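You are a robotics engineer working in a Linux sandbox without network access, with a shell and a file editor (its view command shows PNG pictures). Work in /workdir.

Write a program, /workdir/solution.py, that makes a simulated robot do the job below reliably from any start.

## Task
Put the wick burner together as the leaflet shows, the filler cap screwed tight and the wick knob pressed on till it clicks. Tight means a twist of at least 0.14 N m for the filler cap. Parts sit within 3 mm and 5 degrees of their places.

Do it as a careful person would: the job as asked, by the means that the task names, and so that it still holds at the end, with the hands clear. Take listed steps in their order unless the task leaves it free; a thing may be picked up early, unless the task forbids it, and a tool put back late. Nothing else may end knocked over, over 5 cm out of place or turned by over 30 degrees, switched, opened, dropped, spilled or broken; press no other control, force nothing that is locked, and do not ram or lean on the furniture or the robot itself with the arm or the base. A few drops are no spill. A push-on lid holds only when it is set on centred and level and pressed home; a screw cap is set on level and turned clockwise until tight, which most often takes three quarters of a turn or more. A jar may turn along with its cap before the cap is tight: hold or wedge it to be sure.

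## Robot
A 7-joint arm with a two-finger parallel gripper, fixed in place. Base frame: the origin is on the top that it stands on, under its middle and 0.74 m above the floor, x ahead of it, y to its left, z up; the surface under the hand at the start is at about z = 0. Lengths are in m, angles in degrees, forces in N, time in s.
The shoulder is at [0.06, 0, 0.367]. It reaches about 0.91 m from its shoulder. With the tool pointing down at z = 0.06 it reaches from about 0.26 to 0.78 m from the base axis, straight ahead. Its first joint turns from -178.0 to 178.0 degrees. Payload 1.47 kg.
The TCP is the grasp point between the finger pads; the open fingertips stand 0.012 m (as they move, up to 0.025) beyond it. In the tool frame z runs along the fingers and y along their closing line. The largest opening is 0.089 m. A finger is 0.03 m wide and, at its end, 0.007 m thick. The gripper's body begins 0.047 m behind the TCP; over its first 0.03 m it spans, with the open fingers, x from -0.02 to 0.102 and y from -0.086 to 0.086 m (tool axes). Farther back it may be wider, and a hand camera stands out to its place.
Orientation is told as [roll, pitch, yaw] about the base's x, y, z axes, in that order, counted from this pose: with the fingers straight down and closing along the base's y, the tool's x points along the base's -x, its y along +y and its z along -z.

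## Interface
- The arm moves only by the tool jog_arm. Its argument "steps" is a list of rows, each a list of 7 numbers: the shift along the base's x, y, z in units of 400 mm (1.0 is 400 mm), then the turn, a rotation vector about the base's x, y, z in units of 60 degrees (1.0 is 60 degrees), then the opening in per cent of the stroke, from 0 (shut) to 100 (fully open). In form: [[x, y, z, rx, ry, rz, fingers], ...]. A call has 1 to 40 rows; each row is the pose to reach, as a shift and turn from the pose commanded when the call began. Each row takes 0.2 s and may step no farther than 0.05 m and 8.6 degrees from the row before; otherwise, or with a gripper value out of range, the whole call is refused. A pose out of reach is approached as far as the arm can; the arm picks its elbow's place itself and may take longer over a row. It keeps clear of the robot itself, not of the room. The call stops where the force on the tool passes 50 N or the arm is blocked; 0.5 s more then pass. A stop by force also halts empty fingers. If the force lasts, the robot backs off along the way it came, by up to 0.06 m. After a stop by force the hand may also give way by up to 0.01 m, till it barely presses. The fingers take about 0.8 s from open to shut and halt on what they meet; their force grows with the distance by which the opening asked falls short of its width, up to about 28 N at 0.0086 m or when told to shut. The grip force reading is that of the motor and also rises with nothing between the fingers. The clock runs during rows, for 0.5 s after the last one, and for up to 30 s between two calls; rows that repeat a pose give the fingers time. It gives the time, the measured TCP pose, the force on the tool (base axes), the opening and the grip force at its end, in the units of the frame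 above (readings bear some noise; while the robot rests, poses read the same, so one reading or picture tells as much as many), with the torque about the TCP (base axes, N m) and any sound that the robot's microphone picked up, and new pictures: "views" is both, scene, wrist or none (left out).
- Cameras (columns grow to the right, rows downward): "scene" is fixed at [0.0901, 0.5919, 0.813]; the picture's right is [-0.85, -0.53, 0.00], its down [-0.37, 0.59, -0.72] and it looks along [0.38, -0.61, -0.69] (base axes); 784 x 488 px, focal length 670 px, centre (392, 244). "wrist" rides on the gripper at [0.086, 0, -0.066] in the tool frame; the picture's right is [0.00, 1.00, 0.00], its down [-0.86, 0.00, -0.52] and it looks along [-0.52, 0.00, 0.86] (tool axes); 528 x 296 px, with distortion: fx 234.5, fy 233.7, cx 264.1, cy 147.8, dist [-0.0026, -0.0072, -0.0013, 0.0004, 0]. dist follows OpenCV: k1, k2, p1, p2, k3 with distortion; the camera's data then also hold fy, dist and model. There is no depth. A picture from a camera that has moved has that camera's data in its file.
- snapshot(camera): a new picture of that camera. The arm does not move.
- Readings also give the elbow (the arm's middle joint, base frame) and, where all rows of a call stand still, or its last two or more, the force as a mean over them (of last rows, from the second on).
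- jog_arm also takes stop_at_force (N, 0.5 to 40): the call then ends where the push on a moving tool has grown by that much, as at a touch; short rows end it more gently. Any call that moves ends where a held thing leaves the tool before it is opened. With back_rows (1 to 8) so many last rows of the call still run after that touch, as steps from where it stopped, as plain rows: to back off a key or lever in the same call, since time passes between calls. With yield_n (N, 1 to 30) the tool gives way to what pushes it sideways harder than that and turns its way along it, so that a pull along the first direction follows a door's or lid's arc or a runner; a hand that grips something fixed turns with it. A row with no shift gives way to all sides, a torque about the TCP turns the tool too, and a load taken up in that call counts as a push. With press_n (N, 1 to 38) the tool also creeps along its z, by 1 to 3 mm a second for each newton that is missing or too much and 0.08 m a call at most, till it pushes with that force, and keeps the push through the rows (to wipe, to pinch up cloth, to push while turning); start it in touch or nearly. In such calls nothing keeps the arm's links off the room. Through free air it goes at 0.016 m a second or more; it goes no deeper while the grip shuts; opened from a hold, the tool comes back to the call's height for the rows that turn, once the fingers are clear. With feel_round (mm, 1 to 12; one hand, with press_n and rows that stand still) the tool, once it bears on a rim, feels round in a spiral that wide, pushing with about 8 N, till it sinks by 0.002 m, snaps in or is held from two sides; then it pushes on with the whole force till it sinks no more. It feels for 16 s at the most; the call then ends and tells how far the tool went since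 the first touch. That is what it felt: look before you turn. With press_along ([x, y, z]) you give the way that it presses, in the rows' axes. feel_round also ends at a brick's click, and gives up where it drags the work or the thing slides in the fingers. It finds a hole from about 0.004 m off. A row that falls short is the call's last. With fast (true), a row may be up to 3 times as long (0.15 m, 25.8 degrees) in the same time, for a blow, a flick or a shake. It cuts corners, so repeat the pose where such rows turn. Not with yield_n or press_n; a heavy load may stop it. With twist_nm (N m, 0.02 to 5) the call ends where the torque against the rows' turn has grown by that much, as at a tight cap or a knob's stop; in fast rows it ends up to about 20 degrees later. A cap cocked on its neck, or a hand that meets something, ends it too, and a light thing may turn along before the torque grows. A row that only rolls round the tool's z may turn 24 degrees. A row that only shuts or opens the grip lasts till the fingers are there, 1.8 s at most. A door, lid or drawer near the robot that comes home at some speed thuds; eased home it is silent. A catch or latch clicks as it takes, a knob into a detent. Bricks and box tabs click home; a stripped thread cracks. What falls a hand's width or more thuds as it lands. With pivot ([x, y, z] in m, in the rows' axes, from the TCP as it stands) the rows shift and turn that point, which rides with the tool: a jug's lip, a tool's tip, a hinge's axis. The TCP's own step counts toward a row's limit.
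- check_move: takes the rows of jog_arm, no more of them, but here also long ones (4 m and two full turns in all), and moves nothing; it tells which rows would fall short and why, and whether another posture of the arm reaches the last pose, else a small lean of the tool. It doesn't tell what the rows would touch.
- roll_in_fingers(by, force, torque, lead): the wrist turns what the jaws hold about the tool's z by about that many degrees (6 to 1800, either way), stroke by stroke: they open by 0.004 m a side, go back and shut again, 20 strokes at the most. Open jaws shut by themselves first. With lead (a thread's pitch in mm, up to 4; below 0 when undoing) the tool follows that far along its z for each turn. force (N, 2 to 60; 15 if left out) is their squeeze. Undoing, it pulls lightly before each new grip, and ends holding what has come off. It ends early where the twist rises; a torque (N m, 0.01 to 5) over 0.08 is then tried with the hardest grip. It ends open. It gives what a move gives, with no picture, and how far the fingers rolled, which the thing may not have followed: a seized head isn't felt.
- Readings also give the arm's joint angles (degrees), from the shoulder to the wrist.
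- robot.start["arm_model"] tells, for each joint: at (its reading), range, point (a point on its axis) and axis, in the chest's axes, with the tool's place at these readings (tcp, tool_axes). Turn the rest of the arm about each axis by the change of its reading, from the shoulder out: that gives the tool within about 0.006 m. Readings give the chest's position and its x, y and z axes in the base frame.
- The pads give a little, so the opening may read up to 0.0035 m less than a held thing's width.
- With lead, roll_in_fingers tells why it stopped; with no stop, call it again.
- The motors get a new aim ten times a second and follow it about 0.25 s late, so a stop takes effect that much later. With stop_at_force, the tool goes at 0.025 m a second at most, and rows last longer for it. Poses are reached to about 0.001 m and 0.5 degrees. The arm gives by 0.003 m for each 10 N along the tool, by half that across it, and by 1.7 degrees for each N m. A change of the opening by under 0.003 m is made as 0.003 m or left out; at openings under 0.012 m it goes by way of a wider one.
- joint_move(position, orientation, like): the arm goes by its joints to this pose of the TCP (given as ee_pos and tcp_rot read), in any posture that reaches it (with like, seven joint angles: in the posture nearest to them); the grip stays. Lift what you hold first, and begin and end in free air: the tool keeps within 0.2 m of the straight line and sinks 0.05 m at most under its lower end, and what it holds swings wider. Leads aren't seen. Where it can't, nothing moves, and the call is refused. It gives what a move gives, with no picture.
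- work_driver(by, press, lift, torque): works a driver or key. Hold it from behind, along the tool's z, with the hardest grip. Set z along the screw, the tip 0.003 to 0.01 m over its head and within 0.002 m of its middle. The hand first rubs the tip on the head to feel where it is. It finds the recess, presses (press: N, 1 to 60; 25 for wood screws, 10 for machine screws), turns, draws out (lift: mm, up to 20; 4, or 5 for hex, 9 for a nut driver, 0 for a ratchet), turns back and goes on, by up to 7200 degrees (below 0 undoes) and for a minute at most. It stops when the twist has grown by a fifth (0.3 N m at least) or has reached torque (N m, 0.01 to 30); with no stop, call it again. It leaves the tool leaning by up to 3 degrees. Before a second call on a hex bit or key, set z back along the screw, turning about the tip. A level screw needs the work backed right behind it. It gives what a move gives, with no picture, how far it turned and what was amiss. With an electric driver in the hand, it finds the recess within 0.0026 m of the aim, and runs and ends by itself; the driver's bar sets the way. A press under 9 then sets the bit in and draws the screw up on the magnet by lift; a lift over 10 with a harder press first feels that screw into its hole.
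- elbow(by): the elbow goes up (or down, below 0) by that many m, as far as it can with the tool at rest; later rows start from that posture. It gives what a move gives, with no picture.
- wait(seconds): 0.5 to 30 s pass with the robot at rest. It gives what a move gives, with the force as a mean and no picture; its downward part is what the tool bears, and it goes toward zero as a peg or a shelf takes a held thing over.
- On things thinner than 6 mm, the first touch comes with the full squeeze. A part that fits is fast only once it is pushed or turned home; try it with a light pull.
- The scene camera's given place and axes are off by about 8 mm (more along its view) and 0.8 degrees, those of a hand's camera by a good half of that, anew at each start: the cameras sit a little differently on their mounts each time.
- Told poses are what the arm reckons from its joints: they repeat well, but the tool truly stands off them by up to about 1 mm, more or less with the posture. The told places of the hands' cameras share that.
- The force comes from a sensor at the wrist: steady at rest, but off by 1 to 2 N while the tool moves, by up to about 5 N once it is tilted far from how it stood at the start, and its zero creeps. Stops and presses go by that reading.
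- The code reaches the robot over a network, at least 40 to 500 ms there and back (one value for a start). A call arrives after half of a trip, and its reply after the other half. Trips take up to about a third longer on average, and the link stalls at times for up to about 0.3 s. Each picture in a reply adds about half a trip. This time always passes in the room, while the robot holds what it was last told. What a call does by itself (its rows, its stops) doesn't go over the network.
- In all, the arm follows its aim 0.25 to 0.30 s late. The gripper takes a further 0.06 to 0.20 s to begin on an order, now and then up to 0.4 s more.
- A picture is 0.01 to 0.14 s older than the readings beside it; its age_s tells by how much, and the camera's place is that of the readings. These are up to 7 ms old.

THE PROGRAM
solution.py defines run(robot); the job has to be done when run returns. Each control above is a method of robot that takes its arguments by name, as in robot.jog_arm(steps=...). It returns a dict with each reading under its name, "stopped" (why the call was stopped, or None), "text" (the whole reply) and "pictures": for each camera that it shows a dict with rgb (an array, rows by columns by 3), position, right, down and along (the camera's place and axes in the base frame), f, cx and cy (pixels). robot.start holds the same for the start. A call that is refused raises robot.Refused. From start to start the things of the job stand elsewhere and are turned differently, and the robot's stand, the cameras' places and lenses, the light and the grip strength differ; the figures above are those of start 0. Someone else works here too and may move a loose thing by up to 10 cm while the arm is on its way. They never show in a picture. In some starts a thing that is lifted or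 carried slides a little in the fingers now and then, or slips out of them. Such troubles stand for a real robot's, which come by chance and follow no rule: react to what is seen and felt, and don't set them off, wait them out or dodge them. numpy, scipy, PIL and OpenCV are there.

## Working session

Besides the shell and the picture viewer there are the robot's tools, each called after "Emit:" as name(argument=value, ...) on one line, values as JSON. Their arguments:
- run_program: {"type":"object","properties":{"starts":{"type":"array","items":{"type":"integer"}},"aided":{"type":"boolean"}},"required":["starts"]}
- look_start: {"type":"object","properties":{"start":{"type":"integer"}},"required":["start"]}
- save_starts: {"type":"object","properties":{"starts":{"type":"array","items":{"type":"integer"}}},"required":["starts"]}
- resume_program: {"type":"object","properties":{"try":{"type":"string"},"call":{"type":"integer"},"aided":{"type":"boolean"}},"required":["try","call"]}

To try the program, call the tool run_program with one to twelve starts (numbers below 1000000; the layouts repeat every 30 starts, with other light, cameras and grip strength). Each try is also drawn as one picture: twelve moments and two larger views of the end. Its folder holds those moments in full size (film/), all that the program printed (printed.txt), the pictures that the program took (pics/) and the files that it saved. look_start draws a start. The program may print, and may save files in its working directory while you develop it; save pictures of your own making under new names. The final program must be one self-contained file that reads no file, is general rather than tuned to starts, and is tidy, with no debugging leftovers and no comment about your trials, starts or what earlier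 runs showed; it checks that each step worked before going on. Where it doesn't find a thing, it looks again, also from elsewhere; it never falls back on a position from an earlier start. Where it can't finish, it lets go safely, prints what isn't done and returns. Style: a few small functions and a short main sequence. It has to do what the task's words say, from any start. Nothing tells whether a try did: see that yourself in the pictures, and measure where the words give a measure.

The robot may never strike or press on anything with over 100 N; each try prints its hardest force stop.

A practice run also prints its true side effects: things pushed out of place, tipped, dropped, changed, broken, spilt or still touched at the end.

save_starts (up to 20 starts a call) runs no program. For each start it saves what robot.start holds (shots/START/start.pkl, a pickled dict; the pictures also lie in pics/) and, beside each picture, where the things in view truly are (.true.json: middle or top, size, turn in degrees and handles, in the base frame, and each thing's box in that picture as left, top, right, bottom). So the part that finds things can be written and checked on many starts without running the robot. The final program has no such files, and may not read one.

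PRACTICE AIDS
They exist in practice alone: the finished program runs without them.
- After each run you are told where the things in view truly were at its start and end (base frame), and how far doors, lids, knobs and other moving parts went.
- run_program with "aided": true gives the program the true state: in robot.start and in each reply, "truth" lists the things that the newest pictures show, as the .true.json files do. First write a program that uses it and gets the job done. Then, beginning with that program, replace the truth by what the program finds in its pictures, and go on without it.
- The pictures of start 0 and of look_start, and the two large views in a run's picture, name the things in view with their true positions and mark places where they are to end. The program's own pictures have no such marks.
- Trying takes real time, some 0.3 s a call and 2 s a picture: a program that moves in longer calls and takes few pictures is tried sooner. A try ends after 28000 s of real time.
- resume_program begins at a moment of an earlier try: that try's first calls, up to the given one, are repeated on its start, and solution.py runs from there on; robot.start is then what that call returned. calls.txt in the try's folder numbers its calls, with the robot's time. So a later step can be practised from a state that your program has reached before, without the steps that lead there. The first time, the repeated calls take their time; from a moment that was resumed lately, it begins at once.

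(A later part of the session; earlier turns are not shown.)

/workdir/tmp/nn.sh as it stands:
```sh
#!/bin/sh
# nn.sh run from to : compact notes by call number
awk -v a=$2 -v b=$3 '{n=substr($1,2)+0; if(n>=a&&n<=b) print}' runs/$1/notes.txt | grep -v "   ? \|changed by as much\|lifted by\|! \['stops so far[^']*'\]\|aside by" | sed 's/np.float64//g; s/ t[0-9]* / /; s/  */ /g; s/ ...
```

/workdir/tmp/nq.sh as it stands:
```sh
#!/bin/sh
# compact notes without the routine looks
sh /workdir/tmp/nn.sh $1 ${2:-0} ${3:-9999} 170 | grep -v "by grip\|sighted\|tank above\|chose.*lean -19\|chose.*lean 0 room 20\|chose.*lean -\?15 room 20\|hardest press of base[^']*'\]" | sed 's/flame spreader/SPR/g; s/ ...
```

```bash
cd /workdir && ls && ls runs | tail -8 && wc -l dev/*.py && cat dev/p5_steps.py
```

```text
build.sh
dev
final.sh
pics
runs
shots
solution.py
start0
tmp
035_start165
035_start166
035_start167
036_start167
037_start167
038_start145
039_start145
040_start145
   42 dev/base.py
   42 dev/devlog.py
   17 dev/e1.py
   17 dev/e10.py
   14 dev/e11.py
   14 dev/e12.py
   34 dev/e13.py
   46 dev/e14.py
   18 dev/e15.py
   75 dev/e16.py
   70 dev/e16_body.py
   26 dev/e2.py
   40 dev/e3.py
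   27 dev/e4.py
   25 dev/e5.py
   18 dev/e6.py
   15 dev/e7.py
   22 dev/e8.py
   10 dev/e9.py
   14 dev/main.py
   71 dev/p0_head.py
   97 dev/p1_shapes.py
  119 dev/p1b_parts.py
  183 dev/p2_vision.py
  224 dev/p3_arm.py
  334 dev/p4_job.py
  365 dev/p5_steps.py
 1979 total
# ---------------------------------------------------------------- the steps

def draw_near(arm, bench, name):
    """Hooks the shut fingertips into a ring that lies too far off and draws it towards the robot."""
    def hooking(shift, lean):
        axes = attitude(gap + 180, lean)
        return pose[:3] + shift + polar(0.045, gap, 0.004 + 0.015 * abs(axes[2, 0])) - fingertip(0) * axes[:, 2], axes

    pose, solids = bench.poses[name], bench.solids(name)
    pulls = polar(apart(pose, SHOULDER) - 0.67, bearing(SHOULDER - pose[:3]) + np.array([0, 15, -15, 30, -30]))
    pull = max(pulls, key=lambda pull: clearance(np.linspace(pose[:3], pose[:3] + pull, 5), solids, 0.11))
    gap = bearing(pull) + wrap(pose[5] + 30 - bearing(pull), 60)
    arm.opening = 0
    tcp, axes = hooking(0, LEANS[approach(arm, [hooking(0, lean) for lean in LEANS], 0, solids, 0.04)])
    if arm.move(tcp, axes, pace=0.004, stop_at_force=4):
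        arm.touch(*hooking(pull, 0), force=10)
    note("drawn", arm.tcp - tcp, arm.reply["force"]) #DBG
    bench.put(name, pose + upright((arm.tcp - tcp) * [1, 1, 0]))
    arm.move(arm.tcp - 0.008 * pull / np.linalg.norm(pull))
    arm.move(arm.tcp + 0.04 * UP, pace=0.008)


def reach_for(arm, part, pose, solids):
    """Takes the open hand to above a part. Returns the part as it is to be gripped, the hold and its drawback."""
    options, arm.opening = list(grips(part, pose)), part.width + 0.01
    try:
        tcp, axes, drawback = options[approach(arm, options, arm.opening, solids, HOVER)]
    except Blocked:
        if not part.awry:
            raise
        return reach_for(arm, part.awry, pose, solids)
    return part, in_hand(tcp, axes, pose), drawback


def grasp(arm, part, pose, hold):
    """Comes down round a part, shuts the fingers on it and lifts it."""
    tcp, axes = hand_for(hold, pose)
    arm.move(tcp + 0.035 * way_up(axes), axes)
    arm.touch(tcp, axes)
    if apart(arm.tcp, tcp) > 0.007 or arm.tcp[2] > tcp[2] + 0.004:
        raise Trouble("the fingers do not get round it")
    arm.hold = in_hand(arm.tcp, arm.axes, pose)
    arm.hold[1] = hold[1]
    arm.set_opening(0)
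    note("gap", arm.reply["finger_gap"], arm.reply["force"]) #DBG
    if not -part.give < arm.reply["finger_gap"] - part.width < 0.004:
        raise Trouble("the grip missed")
    arm.part = part._replace(width=arm.reply["finger_gap"])
    arm.move(tcp + 0.03 * way_up(axes), axes, pace=0.008)
    arm.move(tcp + HOVER * way_up(axes), axes, rest=1)
    check_hold(arm, "lifted") #DBG


def pick(arm, bench, name):
    """Finds a part and picks it up. Tells whether the grip will do for fitting it."""
    thing = "wick holder" if name in bench.holes else name
    check_others(bench, locate(arm, bench, thing), thing)
    if name == "pan support" and apart(bench.poses[name], SHOULDER) > 0.73:
        draw_near(arm, bench, name)
        locate(arm, bench, name)
    part, hold, drawback = reach_for(arm, bench.parts[name], bench.poses[name], bench.solids(name, thing))
    arm.robot.tag = name + " look" #DBG
    score, pose = spot(part.shape, [arm.shot()], bench.poses[name], 0.008, 0 if part.brink else 8)
    report(arm, name, pose, "look %.2f drawback %.0f width %.0f" % (score, drawback, 1e3 * part.width)) #DBG
    if score > SEEN:
        bench.put(name, pose)
        bench.upset.discard(name)
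    elif not part.brink:
        if name in bench.upset:
            del bench.holes[name]
        raise Trouble("it is not where it was")
    grasp(arm, part, bench.poses[name], hold)
    return not part.brink and (name in WICKS or lean_of(arm.axes) < 17 and not drawback)


def neighbour(bench, name):
    """The loose part that leaves the hand the least room at a part."""
    hand, options = hand_points(PARTS[name].width + 0.01), grips(bench.parts[name], bench.poses[name])
    ranked = sorted(((strain(tcp, axes, HOVER) + drawback, tcp, axes) for tcp, axes, drawback in options), key=first)
    easy = [grip for cost, *grip in ranked[:50] if cost < np.inf]
    overlaps = {other: sum(room_for(hand, *grip, solids_at(bench.shapes[other], pose)) < 0.003 for grip in easy)
                for other, pose in bench.poses.items() if other in PARTS and other not in (name, *WICKS)}
    if not any(overlaps.values()):
        raise Trouble("it is out of reach")
    return max(overlaps, key=overlaps.get)


def carry(arm, bench, places, rise):
    """Carries the held part to above the best of some poses, each with its drawback. Returns its number."""
    options = [(*hand_for(arm.hold, pose + upright(0.002 * UP)), drawback) for pose, drawback in places]
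    return approach(arm, options, arm.part.width + 0.006, bench.solids(arm.part.name), rise + HOVER)


def lower(arm, pose, rise):
    """Lowers the held part towards a pose until it bears. Returns how far above the pose it is then."""
    tcp, axes = hand_for(arm.hold, pose)
    arm.move(tcp + (rise + 0.003) * way_up(axes), axes, pace=0.004, rest=1, stop_at_force=4)
    arm.touch(tcp - 0.008 * UP, axes, pace=0.001)
    note("foot above seat %.1f" % (1e3 * (arm.carried[2] - pose[2])), arm.reply["force"]) #DBG
    return arm.carried[2] - pose[2]


def settle(arm, pose, rise):
    """Lowers the held part onto its seat, dabbing round about while it only meets the ledge that is rise above it.

    The ledge seems higher if the part has slid down in the fingers.
    """
    ledge, middle = rise, np.zeros(3)
    for shift in (middle, *polar(0.0016, range(0, 360, 60)), middle, *polar(0.003, range(0, 360, 45)), middle):
        height = lower(arm, pose + upright(shift), ledge)
        if -0.005 < height < ledge - 0.6 * rise:
            return
        if not 0 < height < rise + 0.009:
            break
        ledge = max(ledge, height)
        arm.move(arm.tcp + (ledge + 0.003 - height) * UP, pace=0.008)
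    raise Trouble("it does not meet its seat")


def release(arm):
    """Lets go. A level hand swings back and down, so that what topples onto the fingers slides off them."""
    arm.set_opening(arm.reply["finger_gap"] + 0.006)
    if lean_of(arm.axes) > 70:
        heading = heading_of(arm.axes)
        arm.touch(arm.tcp - polar(0.11, heading), attitude(heading, 35), force=10)
        arm.robot.tag = "swung"; arm.shot(); note("swung", arm.robot.known.get("pan support")) #DBG
    arm.move(arm.tcp + 0.03 * way_up(arm.axes), pace=0.008)


def free_places(bench, name, shun):
    """Bare, roomy places for a part on the table, in easy reach and away from a place."""
    radius, solids = extent(bench.shapes[name]), bench.solids(name)
    grid = polar(*np.meshgrid(np.arange(0.3, 0.73, 0.03), bench.outward + np.arange(-80, 80, 2))).reshape(-1, 3)
    places, shots = SHOULDER * [1, 1, 0] + grid, [shot.without(solids) for shot in bench.shots]
    bare = np.minimum(*(bench.ring(shots, places, ring)[0] for ring in (radius / 2, radius + 0.025)))
    places = places[(bare > 0.75) & (apart(places, shun) > radius + 0.18)]
    rooms = np.array([clearance(place[None], solids, radius + 0.05) - radius for place in places])
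    rooms[bench.ring(shots, places, radius + 0.07)[0] < 0.8] *= 0.6
    places = places[rooms > min(0.045, 0.7 * rooms.max(initial=0.02))]
    return places[::len(places) // 60 + 1]


def tippings(arm, places):
    """Poses and drawbacks for a fallen part that is tipped past its balance."""
    part, line = arm.part, turn(arm.hold[3:])[1]
    middle = hull_points(part.shape).mean(0)
    for tilt in np.copysign(1, line[0]) * np.outer(part.ends, part.tilts).ravel():
        cosine, sine, _ = polar(1, abs(tilt))
        height = part.brink * sine + max(0, -cosine) * middle[2]
        for place in places:
            axes = turn(place[3:]) @ turn(tilt * line)
            yield np.r_[(place[:3] - axes @ middle)[:2], height, angles(axes)], 5 * (part.tilts[0] - abs(tilt))


def relayings(part, places, solids):
    """Poses and drawbacks for a fallen part that is left as it lies, by how well it can then be gripped."""
    hand = hand_points(part.width + 0.01)
    for place in places:
        tcp, axes, _ = next(grips(part._replace(play=0), place))
        yield place, 500 + min(3 * burden(hand, hand, tcp, axes, solids, HOVER), 1000)


def set_aside(arm, bench, shun):
    """Stands the held part on the table away from a place, or else where it came from. A fallen part is turned up."""
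    name, down = arm.part.name, arm.part.brink
    spots = free_places(bench, name, SHOULDER if down else shun)
    places = [upright(at, yaw) for at in spots for yaw in range(0, 360, 20)]
    if down:
        options = [*tippings(arm, places), *relayings(bench.parts[name], places, bench.solids(name))]
    else:
        options = [(place, 0) for place in places]
    options.append((bench.poses[name], 2000))
    pose, _ = options[carry(arm, bench, options, 0)]
    note("aside at", pose) #DBG
    check_hold(arm, "aside") #DBG
    if not -0.012 < lower(arm, pose, 0.012) < 0.015:
        raise Trouble("it does not stand on the table")
    (bench.lose if down else bench.put)(name, pose)
    release(arm)


def fetch(arm, bench, name):
    """Gets a part freshly into a nearly upright hand, moving what is in the way."""
    for _ in range(6):
        if arm.part:
            set_aside(arm, bench, bench.poses[name])
        arm.home(bench.outward)
        try:
            if pick(arm, bench, name):
                return
        except Blocked:
            pick(arm, bench, neighbour(bench, name))
    raise Trouble("there is no good grip")


def sight_tank(arm, bench, shot):
    """Takes the tank's exact pose from a picture."""
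    score, tank = spot(bench.shapes["tank"], [shot], bench.tank, 0.004, 12)
    report(arm, "tank", tank, "sighted %.2f" % score) #DBG
    if score < 0.7 * SEEN:
        raise Trouble("the tank is not where it was")
    bench.put("tank", tank)


def aim(arm, bench):
    """Looks at the tank from over a seat and, if that is shallow, at how the part has slid or swung in the fingers."""
    arm.robot.tag = arm.part.name + " hover" #DBG
    shot, part = arm.shot(whole=True), arm.part
    report(arm, arm.part.name, arm.carried, "hover by grip", hold=arm.hold.copy()) #DBG
    if part.ledge - part.seat[2] < 0.015:
        poses = [arm.carried - upright(slide * UP) for slide in np.arange(0, 0.012, 0.0005)]
        if part.name == "pan support":
            poses.append(refine(part.shape, arm.carried, [shot], LOOSE, (12, 8, 6, 4, 2.5, 1.5, 1.5)))
        arm.hold = in_hand(arm.tcp, arm.axes, max(poses, key=lambda pose: match(part.shape, pose, [shot])[0]))
        report(arm, arm.part.name, arm.carried, "hover by sight") #DBG
    sight_tank(arm, bench, shot.without(part.shape.solids, arm.carried))


def place(arm, bench, name):
    """Fetches a part, sets it on its seat and lets go. If it slips out at the seat, the next steps judge it."""
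    fetch(arm, bench, name)
    part, rise = arm.part, arm.part.ledge - arm.part.seat[2]
    locate(arm, bench, "tank")
    seats = [upright(part.seat, yaw) for yaw in part.ways]
    seat = seats[carry(arm, bench, [(bench.on_tank(seat), 0) for seat in seats], rise + 0.01)]
    aim(arm, bench)
    pose = bench.on_tank(seat)
    tcp, axes = hand_for(arm.hold, pose)
    arm.move(tcp + max(rise + 0.02, 0.115 - seat[2]) * UP, axes, pace=0.015, rest=1)
    check_hold(arm, "close") #DBG
    with suppress(Lost):
        settle(arm, pose, rise)
    bench.put(name, pose)
    release(arm)
    arm.move(arm.tcp + 0.06 * UP, rest=1)
    arm.robot.tag = name + " placed" #DBG


def stroke(arm, end):
    """Turns the gripped cap clockwise to a heading. Tells whether it is tight."""
    rest = arm.reply["ft_torque"][2]
    if arm.move(arm.tcp, attitude(end), twist_nm=0.15, press_n=4):
        return False
    for _ in range(min(int(wrap(heading_of(arm.axes) - end - 90) + 90) // 2, 12)):
        arm.jog([(arm.tcp, turn(-2 * UP) @ arm.axes)] * 3)
        note("twist %.0f %.3f" % (heading_of(arm.axes), arm.reply["ft_torque"][2] - rest)) #DBG
        if arm.reply["ft_torque"][2] - rest > 0.2:
            return True
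    return False


def screw_tight(arm, bench, name):
    """Turns the cap in strokes through the widest sector that the posts leave the hand."""
    sight_tank(arm, bench, arm.shot().without(CAP.solids, bench.poses[name]))
    tcp = placed(NECK, bench.tank) + (0.063 + fingertip(0.03)) * UP
    hand, solids = hand_points(0.037), bench.solids(name)
    free = [heading for heading in bench.outward + np.arange(-150, 151, 5)
            if clearance(tcp + hand @ attitude(heading).T, solids) > 0.005]
    end, *_, start = max(np.split(free, np.flatnonzero(np.diff(free) > 6) + 1), key=len)
    note("sector", start - bench.outward, end - bench.outward) #DBG
    arm.opening = 0.037
    arm.travel(tcp + 0.02 * UP, attitude(start))
    if not arm.touch(tcp, attitude(start)):
        raise Trouble("the fingers do not get round it")
    for turned in np.arange(0, 2000, start - end):
        arm.set_opening(0)
        if abs(arm.reply["finger_gap"] - 0.03) > 0.004:
            raise Lost(name, tcp)
        tight = stroke(arm, end)
        arm.set_opening(0.037)
        if tight:
            note("tight after", turned) #DBG
            bench.parts[name] = PARTS[name]._replace(seat=PARTS[name].seat - THREAD * UP)
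            return arm.follow([(tcp + rise * UP, arm.axes) for rise in (0.01, 0.02, 0.09)], rest=1)
        arm.move(tcp, attitude(start), rest=1)
    raise Trouble("it does not get tight")


def press_home(arm, bench, name):
    """Presses on the knob with the shut fingertips, ever harder, until it clicks."""
    sight_tank(arm, bench, arm.shot())
    top = placed(SPINDLE, bench.tank) + (0.08 + fingertip(0)) * UP
    arm.set_opening(0)
    approach(arm, [(top, attitude(heading)) for heading in range(0, 360, 10)], 0, bench.solids(name), 0.03)
    axes = attitude(heading_of(arm.axes))
    arm.move(top + 0.012 * UP, axes, pace=0.015, rest=1)
    rest = arm.reply["force"][2]
    arm.touch(top - 0.005 * UP, axes, pace=0.001)
    note("knob top %.1f" % (1e3 * (arm.tcp[2] - top[2]))) #DBG
    if arm.tcp[2] < top[2] - 0.0045:
        raise Lost(name, top)
    for _ in range(20):
        if "snap" in arm.reply["text"] or arm.reply["force"][2] - rest > 47:
            break
        arm.jog([(arm.tcp - 0.0012 * UP, arm.axes)] * 2)
    clicked = "snap" in arm.reply["text"]
    note("pressed", clicked, arm.reply["force"], 1e3 * (arm.tcp[2] - top[2])) #DBG
    arm.follow([(top + rise * UP, axes) for rise in (0.005, 0.01, 0.08)], rest=1)
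    if not clicked:
        raise Trouble("it does not click")


def inspect(arm, bench, name):
    """Checks that a part shows on its seat, if need be from higher up, and makes it one with the tank."""
    arm.robot.tag = name + " done" #DBG
    shape, seat = bench.shapes[name], upright(bench.parts[name].seat)
    for look in (arm.shot, lambda: locate(arm, bench, "tank")):
        shot = look()
        sight_tank(arm, bench, shot.without(shape.solids, bench.on_tank(seat)))
        score, seen = spot(FITTED.get(name, shape), [shot], bench.on_tank(seat), 0.004)
        report(arm, name, seen, "done %.2f off %.1f" % (score, 1e3 * apart(seen, bench.on_tank(seat)))) #DBG
        if score > 2 * SEEN and name not in FITTED:
            return bench.join(name, upright((seen - bench.tank)[:3] @ turn(bench.tank[3:])), True)
        if score > 0.7 * SEEN:
            return bench.join(name, seat, False)
    raise Lost(name, seen)


def back_off(arm):
    """Lets go of anything but a carried part and draws the hand back."""
    if not arm.part:
        arm.set_opening(arm.opening or min(arm.reply["finger_gap"] + 0.007, STROKE))
    if arm.tcp[2] < HIGH - 0.06:
        arm.move(arm.tcp + 0.06 * way_up(arm.axes), pace=0.008)


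def fit(arm, bench, name):
    """Takes a part through its steps, backing off and trying again after any trouble."""
    steps, done = [place, *{"filler cap": [screw_tight], "wick knob": [press_home]}.get(name, []), inspect], 0
    arm.tried.clear()
    for attempt in range(8):
        try:
            if attempt:
                back_off(arm)
            for other in {"tank"} if done else bench.upset - {name}:
                locate(arm, bench, other)
            for step in steps[done:]:
                step(arm, bench, name)
                done += 1
            return
        except (Trouble, arm.robot.Refused) as trouble:
            print(f"{name}: {trouble}")
            note("TROUBLE", name, trouble) #DBG
            arm.robot.tag = name + " trouble"; arm.shot(); report(arm, name, bench.poses.get(name, np.zeros(6)), "trouble") #DBG
            if isinstance(trouble, Lost):
                bench.lose(trouble.name, trouble.place)
                done = 0
            elif not done and (attempt > 1 or bench.parts[name].brink):
                bench.upset.add(name)
    raise Trouble(f"the {name} could not be fitted")


def withdraw(arm, bench):
    """Puts down anything that the hand still holds and takes the hand clear."""
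    with suppress(Trouble, arm.robot.Refused):
        back_off(arm)
        if arm.part:
            set_aside(arm, bench, SHOULDER)
    with suppress(Trouble, arm.robot.Refused):
        if arm.part:
            arm.touch(arm.tcp - arm.tcp[2] * UP, arm.axes)
            release(arm)
        arm.home(outward_of(arm.tcp, arm.axes))
```

```bash
cd /workdir && cat dev/p1b_parts.py && cat dev/e16_body.py
```

```text
def sleeve(r, bore, height):
    return Shape([Solid(r, 0, height, bore=bore)],
                 [rim(r, height, STEEL), rim(bore, height, DARK - STEEL), flanks(r, 0.01, height - 0.005, DARK),
                  rim(r, 0, DARK, 1)], 0.003)


def knob(tone):
    return Shape([Solid(0.0128, 0, 0.021)], [contour(KNOB, tone)], rough=True)


def spreader(tone, z=0.0052):
    return Shape([Solid(0.0271, z, z + 0.0036), Solid(0.0105, 0.01, 0.024)],
                 [rim(0.0271, z + 0.0036, tone, -1), rim(0.0271, z, tone, 1)])


def support(tone, z=0.0):
    top = z + 0.0112
    blades = [edge for way in range(0, 360, 60) for edge in blade(way, 0.041 if way % 120 else 0.054, 0.0147 - z, tone)]
    return Shape([Solid(0.0762, z, top, bore=0.0698), *(Solid(0.0086, z, top, at) for at in POSTS)],
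                 [rim(0.0762, top, tone, -1), rim(0.0762, z, tone, 1), rim(0.0698, top, -tone, 1),
                  rim(0.0698, z, -tone, -1), *blades, *(rim(0.0086, top + 0.0008, tone, -1, at) for at in POSTS)],
                 0.005, 120, 120)


KNOB = [(0.006, 0), (0.0116, 0.0037), (0.0127, 0.0178), (0.0098, 0.021)]
TUBES, POSTS = polar(0.033, np.arange(30, 360, 60)), polar(0.082, np.arange(60, 360, 120))
NECK, SPINDLE, THREAD = polar(0.086, 120), polar(0.086, 0), 0.006
DRUM = Shape([Solid(0.1046, 0, 0.0492)],
             [rim(0.1056, 0.0492, GREEN, -1), rim(0.1056, 0, GREEN, 1), flanks(0.1056, 0.005, 0.045, GREEN),
              rim(0.0564, 0.06, RED)], 0.012)
TANK = Shape(
    [*DRUM.solids, Solid(0.056, 0, 0.0655, bore=0.0464), Solid(0.0182, 0, 0.068),
     Solid(0.0097, 0, 0.0643, NECK), Solid(0.003, 0, 0.07, SPINDLE),
     *(Solid(0.008, 0, 0.08, at) for at in TUBES), *(Solid(0.005, 0, 0.172, at) for at in POSTS)],
    [rim(0.1056, 0.0492, GREEN, -1), rim(0.0564, 0.0655, RED, -1), rim(0.0464, 0.0655, DARK, -1),
     rim(0.0182, 0.068, LIGHT), rim(0.0097, 0.0643, BRASS, -1, NECK), rim(0.0091, 0.0562, BRASS, 0, SPINDLE),
     *(rim(r, 0.08, tone, 0, at) for at in TUBES for r, tone in ((0.008, LIGHT), (0.005, DARK))),
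     *(flanks(0.0049, 0.06, 0.155, DARK, at) for at in POSTS)], 0.005, 360, 360)

HOLES = np.array([(x, y, 0.004) for y in (-0.018, 0.018) for x in (-0.036, 0, 0.036)])
HOLDER = Shape([Solid(0.027, 0, 0.021, at * [1, 1, 0]) for at in HOLES],
               block(0.112, 0.076, 0.022, RED), 0.008, 180, 15)

SLOPE = np.array([0.0295, 0, 0.1325, 0, 63.2, 0])
DRAWINGS = [(-0.069, -0.157, 0.023), (0.023, -0.155, 0.025), (0.02, -0.053, 0.025), (0.015, 0.146, 0.027),
            (0.106, -0.154, 0.024), (0.1, -0.026, 0.034), (0.099, 0.126, 0.035)]
SHEET = Shape([], [moved(edge, SLOPE) for edge in block(0.297, 0.42, 0, STEEL)
                   + [rim(r, 0, DARK, 0, np.array([x, y, 0])) for x, y, r in DRAWINGS]], 0.02, 360, 15)
LEAFLET = Shape([Solid(0.04, 0, z, np.array([0.064 - z / 2, y, 0]))
                 for y in np.linspace(-0.18, 0.18, 10) for z in np.linspace(0.04, 0.26, 6)], [])

WICK = Shape([Solid(0.0068, 0.018, 0.0316), Solid(0.0039, 0.03, 0.042)],
             [rim(0.0068, 0.0316, BRASS, -1), flanks(0.0068, 0.02, 0.0306, BRASS), rim(0.0068, 0.018, BRASS, 1),
              rim(0.0039, 0.0415, LIGHT, -1), flanks(0.0039, 0.034, 0.041, LIGHT)], 0.002)
CAP = Shape([Solid(0.0146, 0, 0.017)],
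            [rim(0.0146, 0.017, BRASS, -1), rim(0.0146, 0.001, BRASS, 1), flanks(0.0146, 0.002, 0.015, BRASS)])
SHIELD = Shape([Solid(0.0619, 0, 0.098, bore=0.0586)],
               [rim(0.0619, 0.098, RED, -1), flanks(0.0613, 0.005, 0.093, RED), rim(0.0619, 0, RED, 1)], 0.008)

# A part is gripped with the fingertips at height tip, across its middle or at its wall, which has that radius, in
# any of the ways and up to play off centre; a leaning hand reaches ahead of the middle. It may turn out narrower than
# width by give. On the way down to its seat, its foot may come to rest on a ledge. A fallen part may be tipped to any
# of its ends by any of the tilts, over an edge that is brink from its middle; with no room for that, it is taken awry.
Part = namedtuple("Part", "name shape tip width wall seat ledge ways play ahead give brink ends tilts hole awry",
                  defaults=(range(0, 360, 10), 0, 0.012, 0.004, 0, (), (), None, None))
PARTS = {part.name: part for part in [
    *(Part(f"wick {k + 1}", WICK, 0.020, 0.014, 0, at + 0.06 * UP, 0.08) for k, at in enumerate(TUBES)),
    Part("filler cap", CAP, 0.003, 0.030, 0, NECK + 0.059 * UP, 0.08, play=0.007),
    Part("wick knob", knob(IRON), 0.004, 0.026, 0, SPINDLE + 0.059 * UP, 0.07, play=0.007),
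    Part("narrow sleeve", sleeve(0.0241, 0.0208, 0.072), 0.052, 0.048, 0, 0.058 * UP, 0.08),
    Part("wide sleeve", sleeve(0.0446, 0.0413, 0.0776), 0.061, 0.006, 0.0416, 0.058 * UP, 0.08),
    Part("flame spreader", spreader(IRON), 0.015, 0.021, 0, 0.123 * UP, 0.13),
    Part("wind shield", SHIELD, 0.081, 0.005, 0.0593, 0.052 * UP, 0.0655),
    Part("pan support", support(2 * IRON), 0.004, 0.026, 0.0627, 0.16 * UP, 0.172, (0, 120, 240))]}
WICKS = list(PARTS)[:6]
# Two parts stand out from the tank by other tones than from the table.
FITTED = {"wick knob": knob(RED + IRON), "flame spreader": spreader(LIGHT)}


def tippable(part, brink, height, ends=(1, -1), **changes):
    """A fallen part whose weight is at that height. It is tipped onto its next face, or at least past its balance."""
    least = np.degrees(np.arctan2(brink, height)) + 18
    return part._replace(brink=brink, ends=ends, tilts=np.arange(90, min(least, 89), -8), **changes)


def overturned(name, shape, brink, **grip):
    """A flat part on its head. It is tipped past the vertical."""
    awry = PARTS[name]._replace(shape=shape, brink=brink, **grip)
    return [awry._replace(ends=(1, -1), tilts=(118, 110), awry=awry)]


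def fallen(name, edges, ends, bore=0.0, tilt=90, ahead=0.0):
    """A round part on its side with its top towards y and, if it has a hole of that bore in its foot, on its head."""
    part = PARTS[name]
    r, height = part.shape.solids[0].r, part.shape.solids[-1].z1
    on_side = np.r_[r * UP - turn([-tilt, 0, 0]) @ UP * height / 2, -tilt, 0, 0]
    on_head, length = np.array([0, 0, height, 180, 0, 0]), np.hypot(2 * r, height)
    holes = [Shape([], [moved(mouth(bore), pose)]) if bore else None for pose in (on_side, on_head)]
    shape = Shape([Solid(length / 2, 0, 2 * r)], [moved(edge, on_side) for edge in edges],
                  0.004, 360 // len(ends), 20, True)
    lying = tippable(part, height / 2, r, ends, shape=shape, ways=(0, 180), hole=holes[0])
    if part.wall:
        return [lying._replace(tip=r - 0.022, ahead=(0.004 - height / 2) / 0.56)]
    lying = lying._replace(tip=r / 4, play=0.007, ahead=ahead)
    width, ways = (length, range(0, 360, 30)) if length < 0.05 else (height, (90, 270))
    awry = lying._replace(tip=max(r / 4, 2 * r - 0.025), width=width, ways=ways, ahead=0, give=width - 0.01, ends=())
    return [lying._replace(awry=awry)] + [tippable(part, r, height / 2, hole=holes[1])] * bool(bore)


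STICK = [barrel(0.0045, 0, 0.018, BRASS), barrel(0.0068, 0.018, 0.0316, BRASS), barrel(0.0039, 0.0316, 0.042, STEEL)]
FALLEN = {name: fallen(name, *look) for name, *look in [
    *((wick, STICK, (1,), 0, 90, 0.009) for wick in WICKS),
    ("filler cap", [barrel(0.0146, 0, 0.017, BRASS)], (1,), 0.0105),
    ("wick knob", [contour(KNOB, IRON)], (1,), 0.0035, 78),
    ("narrow sleeve", [barrel(0.0241, 0, 0.072, MESH)], (1, -1)),
    ("wide sleeve", [barrel(0.0446, 0, 0.0776, MESH)], (1, -1)),
    ("wind shield", [barrel(0.0619, 0, 0.098, RED)], (1, -1))]}
FALLEN["flame spreader"] = overturned("flame spreader", spreader(IRON, 0.0152), 0.04, tip=0.003, width=0.054, ahead=0)
FALLEN["pan support"] = overturned("pan support", support(2 * IRON, 0.0141), 0.08)


real_fetch = fetch
TRIES = {"flame spreader": 0, "pan support": 1}


def fetch(arm, bench, name):
    if TRIES.get(name):
        TRIES[name] = 0
        locate(arm, bench, name)
        if name == "pan support" and apart(bench.poses[name], SHOULDER) > 0.73:
            draw_near(arm, bench, name)
        more = dict(tip=0.012, width=0.021, ahead=0.012, brink=0.052) if name == "flame spreader" else {}
        part = FALLEN[name][0]._replace(shape=PARTS[name].shape, **more)
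        bench.parts[name] = part._replace(awry=part._replace(ends=(), awry=None))
        for _ in range(3):
            arm.home(bench.outward); pick(arm, bench, name); pose0 = len(TXT)
            set_aside(arm, bench, SHOULDER)
            arm.robot.tag = "flipped"; arm.shot(); report(arm, name, bench.poses[name], "FLIPPED")
            if arm.robot.known[name][0]["tilt"] > 20: break
            bench.upset.discard(name); bench.put(name, LAST[0])
        else: raise Trouble("not flipped")
    real_fetch(arm, bench, name)


real_locate = locate


def locate(arm, bench, name):
    if arm.robot.n > LIMIT: raise SystemError("too long")
    return real_locate(arm, bench, name)


LAST = [None]
real_lower = lower


def lower(arm, pose, rise):
    LAST[0] = pose
    return real_lower(arm, pose, rise)


def run(robot):
    robot = Spy(robot)
    arm, bench = Arm(robot), Bench()
    arm.mount[:] = MOUNT; arm.opening = 0.02
    try:
        for name, pose in POSES.items():
            bench.put(name, np.array(pose))
        left = list(PARTS)
        while left[0] != FROM:
            name = left.pop(0); bench.poses[name] = bench.tank; bench.holes.pop(name, 0)
            bench.join(name, upright(PARTS[name].seat - (THREAD * UP if name == "filler cap" else 0)), name not in FITTED)
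        arm.home(bench.outward)
        scan(arm, bench)
        LOG.append(("mount", arm.mount.copy()))
        bench.hue = np.array(HUE)
        bench.before = [shot.without(bench.solids()) for shot in bench.shots]
        global LIMIT
        for name in left:
            LIMIT = robot.n + 230
            note("=====", name)
            try:
                fit(arm, bench, name)
            except Trouble as t:
                print("NOT DONE", t); withdraw(arm, bench); bench.upset.clear()
        withdraw(arm, bench)
    except SystemError: print("too long")
    finally:
        dump()
```

Emit:
resume_program(try="033_start145", call=533, aided=true)

```text
start 145: the program ran to its end; ended at 1438 s after 264 calls; force stops 0; side effects: none; picture: runs/041_start145/film.png
truly, at the start (base frame, m): stove tank middle [0.51, -0.058, 0.086], turned -176.0 degrees; stove wick middle [0.331, 0.012, 0.025], turned -174.0 degrees; stove wick middle [0.295, 0.008, 0.025], turned -174.0 degrees; stove wick middle [0.259, 0.004, 0.025], turned -174.0 degrees; stove wick middle [0.335, -0.024, 0.025], turned -174.0 degrees; stove wick middle [0.299, -0.028, 0.025], turned -174.0 degrees; stove wick middle [0.263, -0.032, 0.025], turned -174.0 degrees; narrow burner sleeve middle [0.707, 0.002, 0.036], turned 179.0 degrees; flame spreader middle [0.759, 0.082, 0.012], turned 148.0 degrees; wide burner sleeve middle [0.699, -0.095, 0.039], turned -178.0 degrees; wind shield middle [0.304, -0.148, 0.049], turned -171.0 degrees; pan support middle [0.85, -0.224, 0.013], turned -177.0 degrees; filler cap middle [0.791, -0.074, 0.009], turned 155.0 degrees; wick knob middle [0.19, 0.1, 0.011], turned -176.0 degrees; wick holder middle [0.297, -0.01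, 0.011], turned -174.0 degrees; leaflet middle [0.46, -0.361, 0.133], turned 173.0 degrees
truly, at the end (base frame, m): stove tank middle [0.508, -0.059, 0.086], turned -177.0 degrees; stove wick middle [0.49, -0.032, 0.081], turned -180.0 degrees; stove wick middle [0.526, -0.087, 0.081], turned -171.0 degrees; stove wick middle [0.541, -0.058, 0.081], turned 169.0 degrees; stove wick middle [0.523, -0.03, 0.081], turned 71.0 degrees; narrow burner sleeve middle [0.508, -0.06, 0.094], turned 99.0 degrees; flame spreader middle [0.508, -0.06, 0.135], turned 137.0 degrees; wide burner sleeve middle [0.508, -0.06, 0.097], turned -179.0 degrees; wind shield middle [0.509, -0.059, 0.101], turned -51.0 degrees; pan support middle [0.513, -0.056, 0.173], turned -57.0 degrees; wick knob middle [0.503, 0.026, 0.069], turned 123.0 degrees; wick holder middle [0.3, -0.008, 0.011], turned -175.0 degrees
pan support: the grip missed
```

```bash
cd /workdir && sh tmp/nq.sh $(ls runs | tail -1) | tail -60
```

```text
#63 wind shield hover by sight [ 0.508 -0.06 0.153]  [0.3 0.2 0.5] tilt 1
#68 foot above seat -2.6 [-0.4, 0.4, -0.4]
#72 wind shield done 0.78 off 1.2 [ 0.509 -0.06 0.052]  [-0.4 0.7] tilt 0
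#72 ===== SUP
#76 SUP above 0.63 [ 0.849 -0.218]  [ 0.9 -6.4] tilt 0
#79 chose #0 of 5 twist 22 lean 16 room 16.0  [-19. 76. 2. 44. 5. 46. -25.]
#82 drawn [-0.1363 0.0394 -0.0031] [0.2, 0.1, 0.3]
#89 SUP above 0.61 [ 0.715 -0.19]  [-0.7 -5.6] tilt 0
#92 chose #0 of 16 twist 10 lean 0 room 18.4  [-15. 54. 6. 72. -6. 54. -7.]
#93 SUP look 0.52 drawback 0 width 26 [ 0.715 -0.19]  [-0.7 -5.9] tilt 0
#96 gap 0.026 [-0.3, 0.9, 0.5]
#102 chose #0 of 129 twist 103 lean 0 room 18.1  [-27. 48. 18. 86. -18. 49. -93.]
#102 aside at [ 0.7358 -0.1391 0. 0. 0. 180. ]
#106 foot above seat -0.1 [0.0, 0.0, -1.9]
#109 SUP FLIPPED [ 0.736 -0.139]  [ 7.2 -0.9] tilt 0
#115 SUP above 0.67 [ 0.736 -0.14]  [7.1 0.4] tilt 0
#118 chose #0 of 2 twist -65 lean -34 room 18.0  [-25. 65. -5. 54. 35. 81. 51.]
#119 SUP look 0.52 drawback 0 width 26 [ 0.736 -0.14]  [ 6.8 -0.2] tilt 0
#122 gap 0.026 [-0.2, 0.2, 0.5]
#129 chose #0 of 15 twist -72 lean 84 room 20.0  [ 47. 54. -25. 105. -87. 63. 156.]
#129 aside at [ 0.7832 0.0008 0.0733 47.422 -130.7365 -78.5232]
#134 foot above seat 2.3 [0.7, 0.0, -0.1]
#137 swung [{'name': 'SUP', 'centre': [0.764, 0.059, 0.013], 'size': [0.159, 0.165, 0.026], 'yaw': 124.0, 'tilt': 180, 'foot_top_z
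#139 SUP FLIPPED [0.783 0.001]  [-19.2 58.2] tilt 180
#145 SUP above 0.71 [0.758 0.055]  [5.8 4.2] tilt 180
#151 examined 1 [0.37, 0.35, 0.65, 0.55]
#151 SUP examined lying [0.759 0.055]  [5.5 4.3] tilt 180
#154 chose #0 of 3 twist -7 lean 35 room 12.4  [ 18. 42. -10. 113. -13. -10. 22.]
#155 SUP look 0.64 drawback 70 width 26 [0.759 0.054]  [4.7 4.6] tilt 180
#158 gap 0.026 [0.1, 0.1, 0.7]
#164 chose #0 of 41 twist -39 lean 35 room 16.0  [ 22. 51. -21. 92. -30. 14. 70.]
#164 aside at [ 0.7786 -0.0456 0. 0. 0. 180. ]
#168 foot above seat 0.9 [0.1, 0.4, -0.9]
#175 SUP above 0.68 [ 0.777 -0.046]  [-30.5 23.8 79. ] tilt 179
#180 examined 1 [0.31, 0.28, 0.64, 0.51]
#180 SUP examined lying [ 0.777 -0.046]  [-31.2 23.7 79. ] tilt 179
#183 chose #0 of 3 twist -72 lean -34 room 18.0  [-24. 66. 10. 54. 24. 74. 61.]
#184 SUP look 0.63 drawback 0 width 26 [ 0.777 -0.045]  [-31.2 22.6 79. ] tilt 179
#187 gap 0.026 [-0.3, 0.3, 0.9]
#194 chose #0 of 15 twist -70 lean 84 room 15.0  [ 32. 50. -9. 105. -97. 73. 155.]
#194 aside at [ 0.7912 -0.0087 0.0799 47.5442 -130.5976 -78.4042]
#199 foot above seat 2.9 [0.4, 0.6, 0.4]
#202 swung [{'name': 'SUP', 'centre': [0.748, 0.055, 0.051], 'size': [0.159, 0.165, 0.026], 'yaw': -53.0, 'tilt': 35, 'foot_top_z'
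#210 SUP above 0.63 [0.736 0.058]  [5.8 5.] tilt 0
#219 examined 2 [0.61, 0.51, 0.26, 0.21]
#219 SUP examined lying [0.737 0.058]  [5.1 4.5] tilt 0
#221 chose #0 of 28 twist -55 lean 0 room 18.4  [-0. 46. 2. 87. -2. 47. 56.]
#222 SUP look 0.51 drawback 0 width 26 [0.737 0.059]  [5.3 4.3] tilt 0
#225 gap 0.0 [0.1, 0.1, 0.4]
#225 TROUBLE SUP the grip missed
#226 SUP trouble [0.737 0.059]  [-41.7 -42.7] tilt 0
#234 SUP above 0.63 [0.689 0.011]  [5.9 4.5] tilt 0
#238 chose #1 of 18 twist -1 lean 0 room 18.4  [ -8. 48. 19. 86. -18. 49. 12.]
#239 SUP look 0.51 drawback 0 width 26 [0.689 0.012]  [5.6 4.2] tilt 0
#242 gap 0.026 [-0.2, 0.7, 0.9]
#251 chose #0 of 3 twist 3 lean -0 room 18.7  [-18. -3. 18. 126. 1. 57. -4.]
#252 SUP hover by sight [ 0.507 -0.061 0.263]  [ 5.3 4.4 -0.3] tilt 0
#257 foot above seat 0.2 [0.3, -1.0, -1.9]
#261 SUP done 0.50 off 0.5 [ 0.508 -0.06 0.16 ]  [4.9 3.7] tilt 0
#264 cpu 30
```

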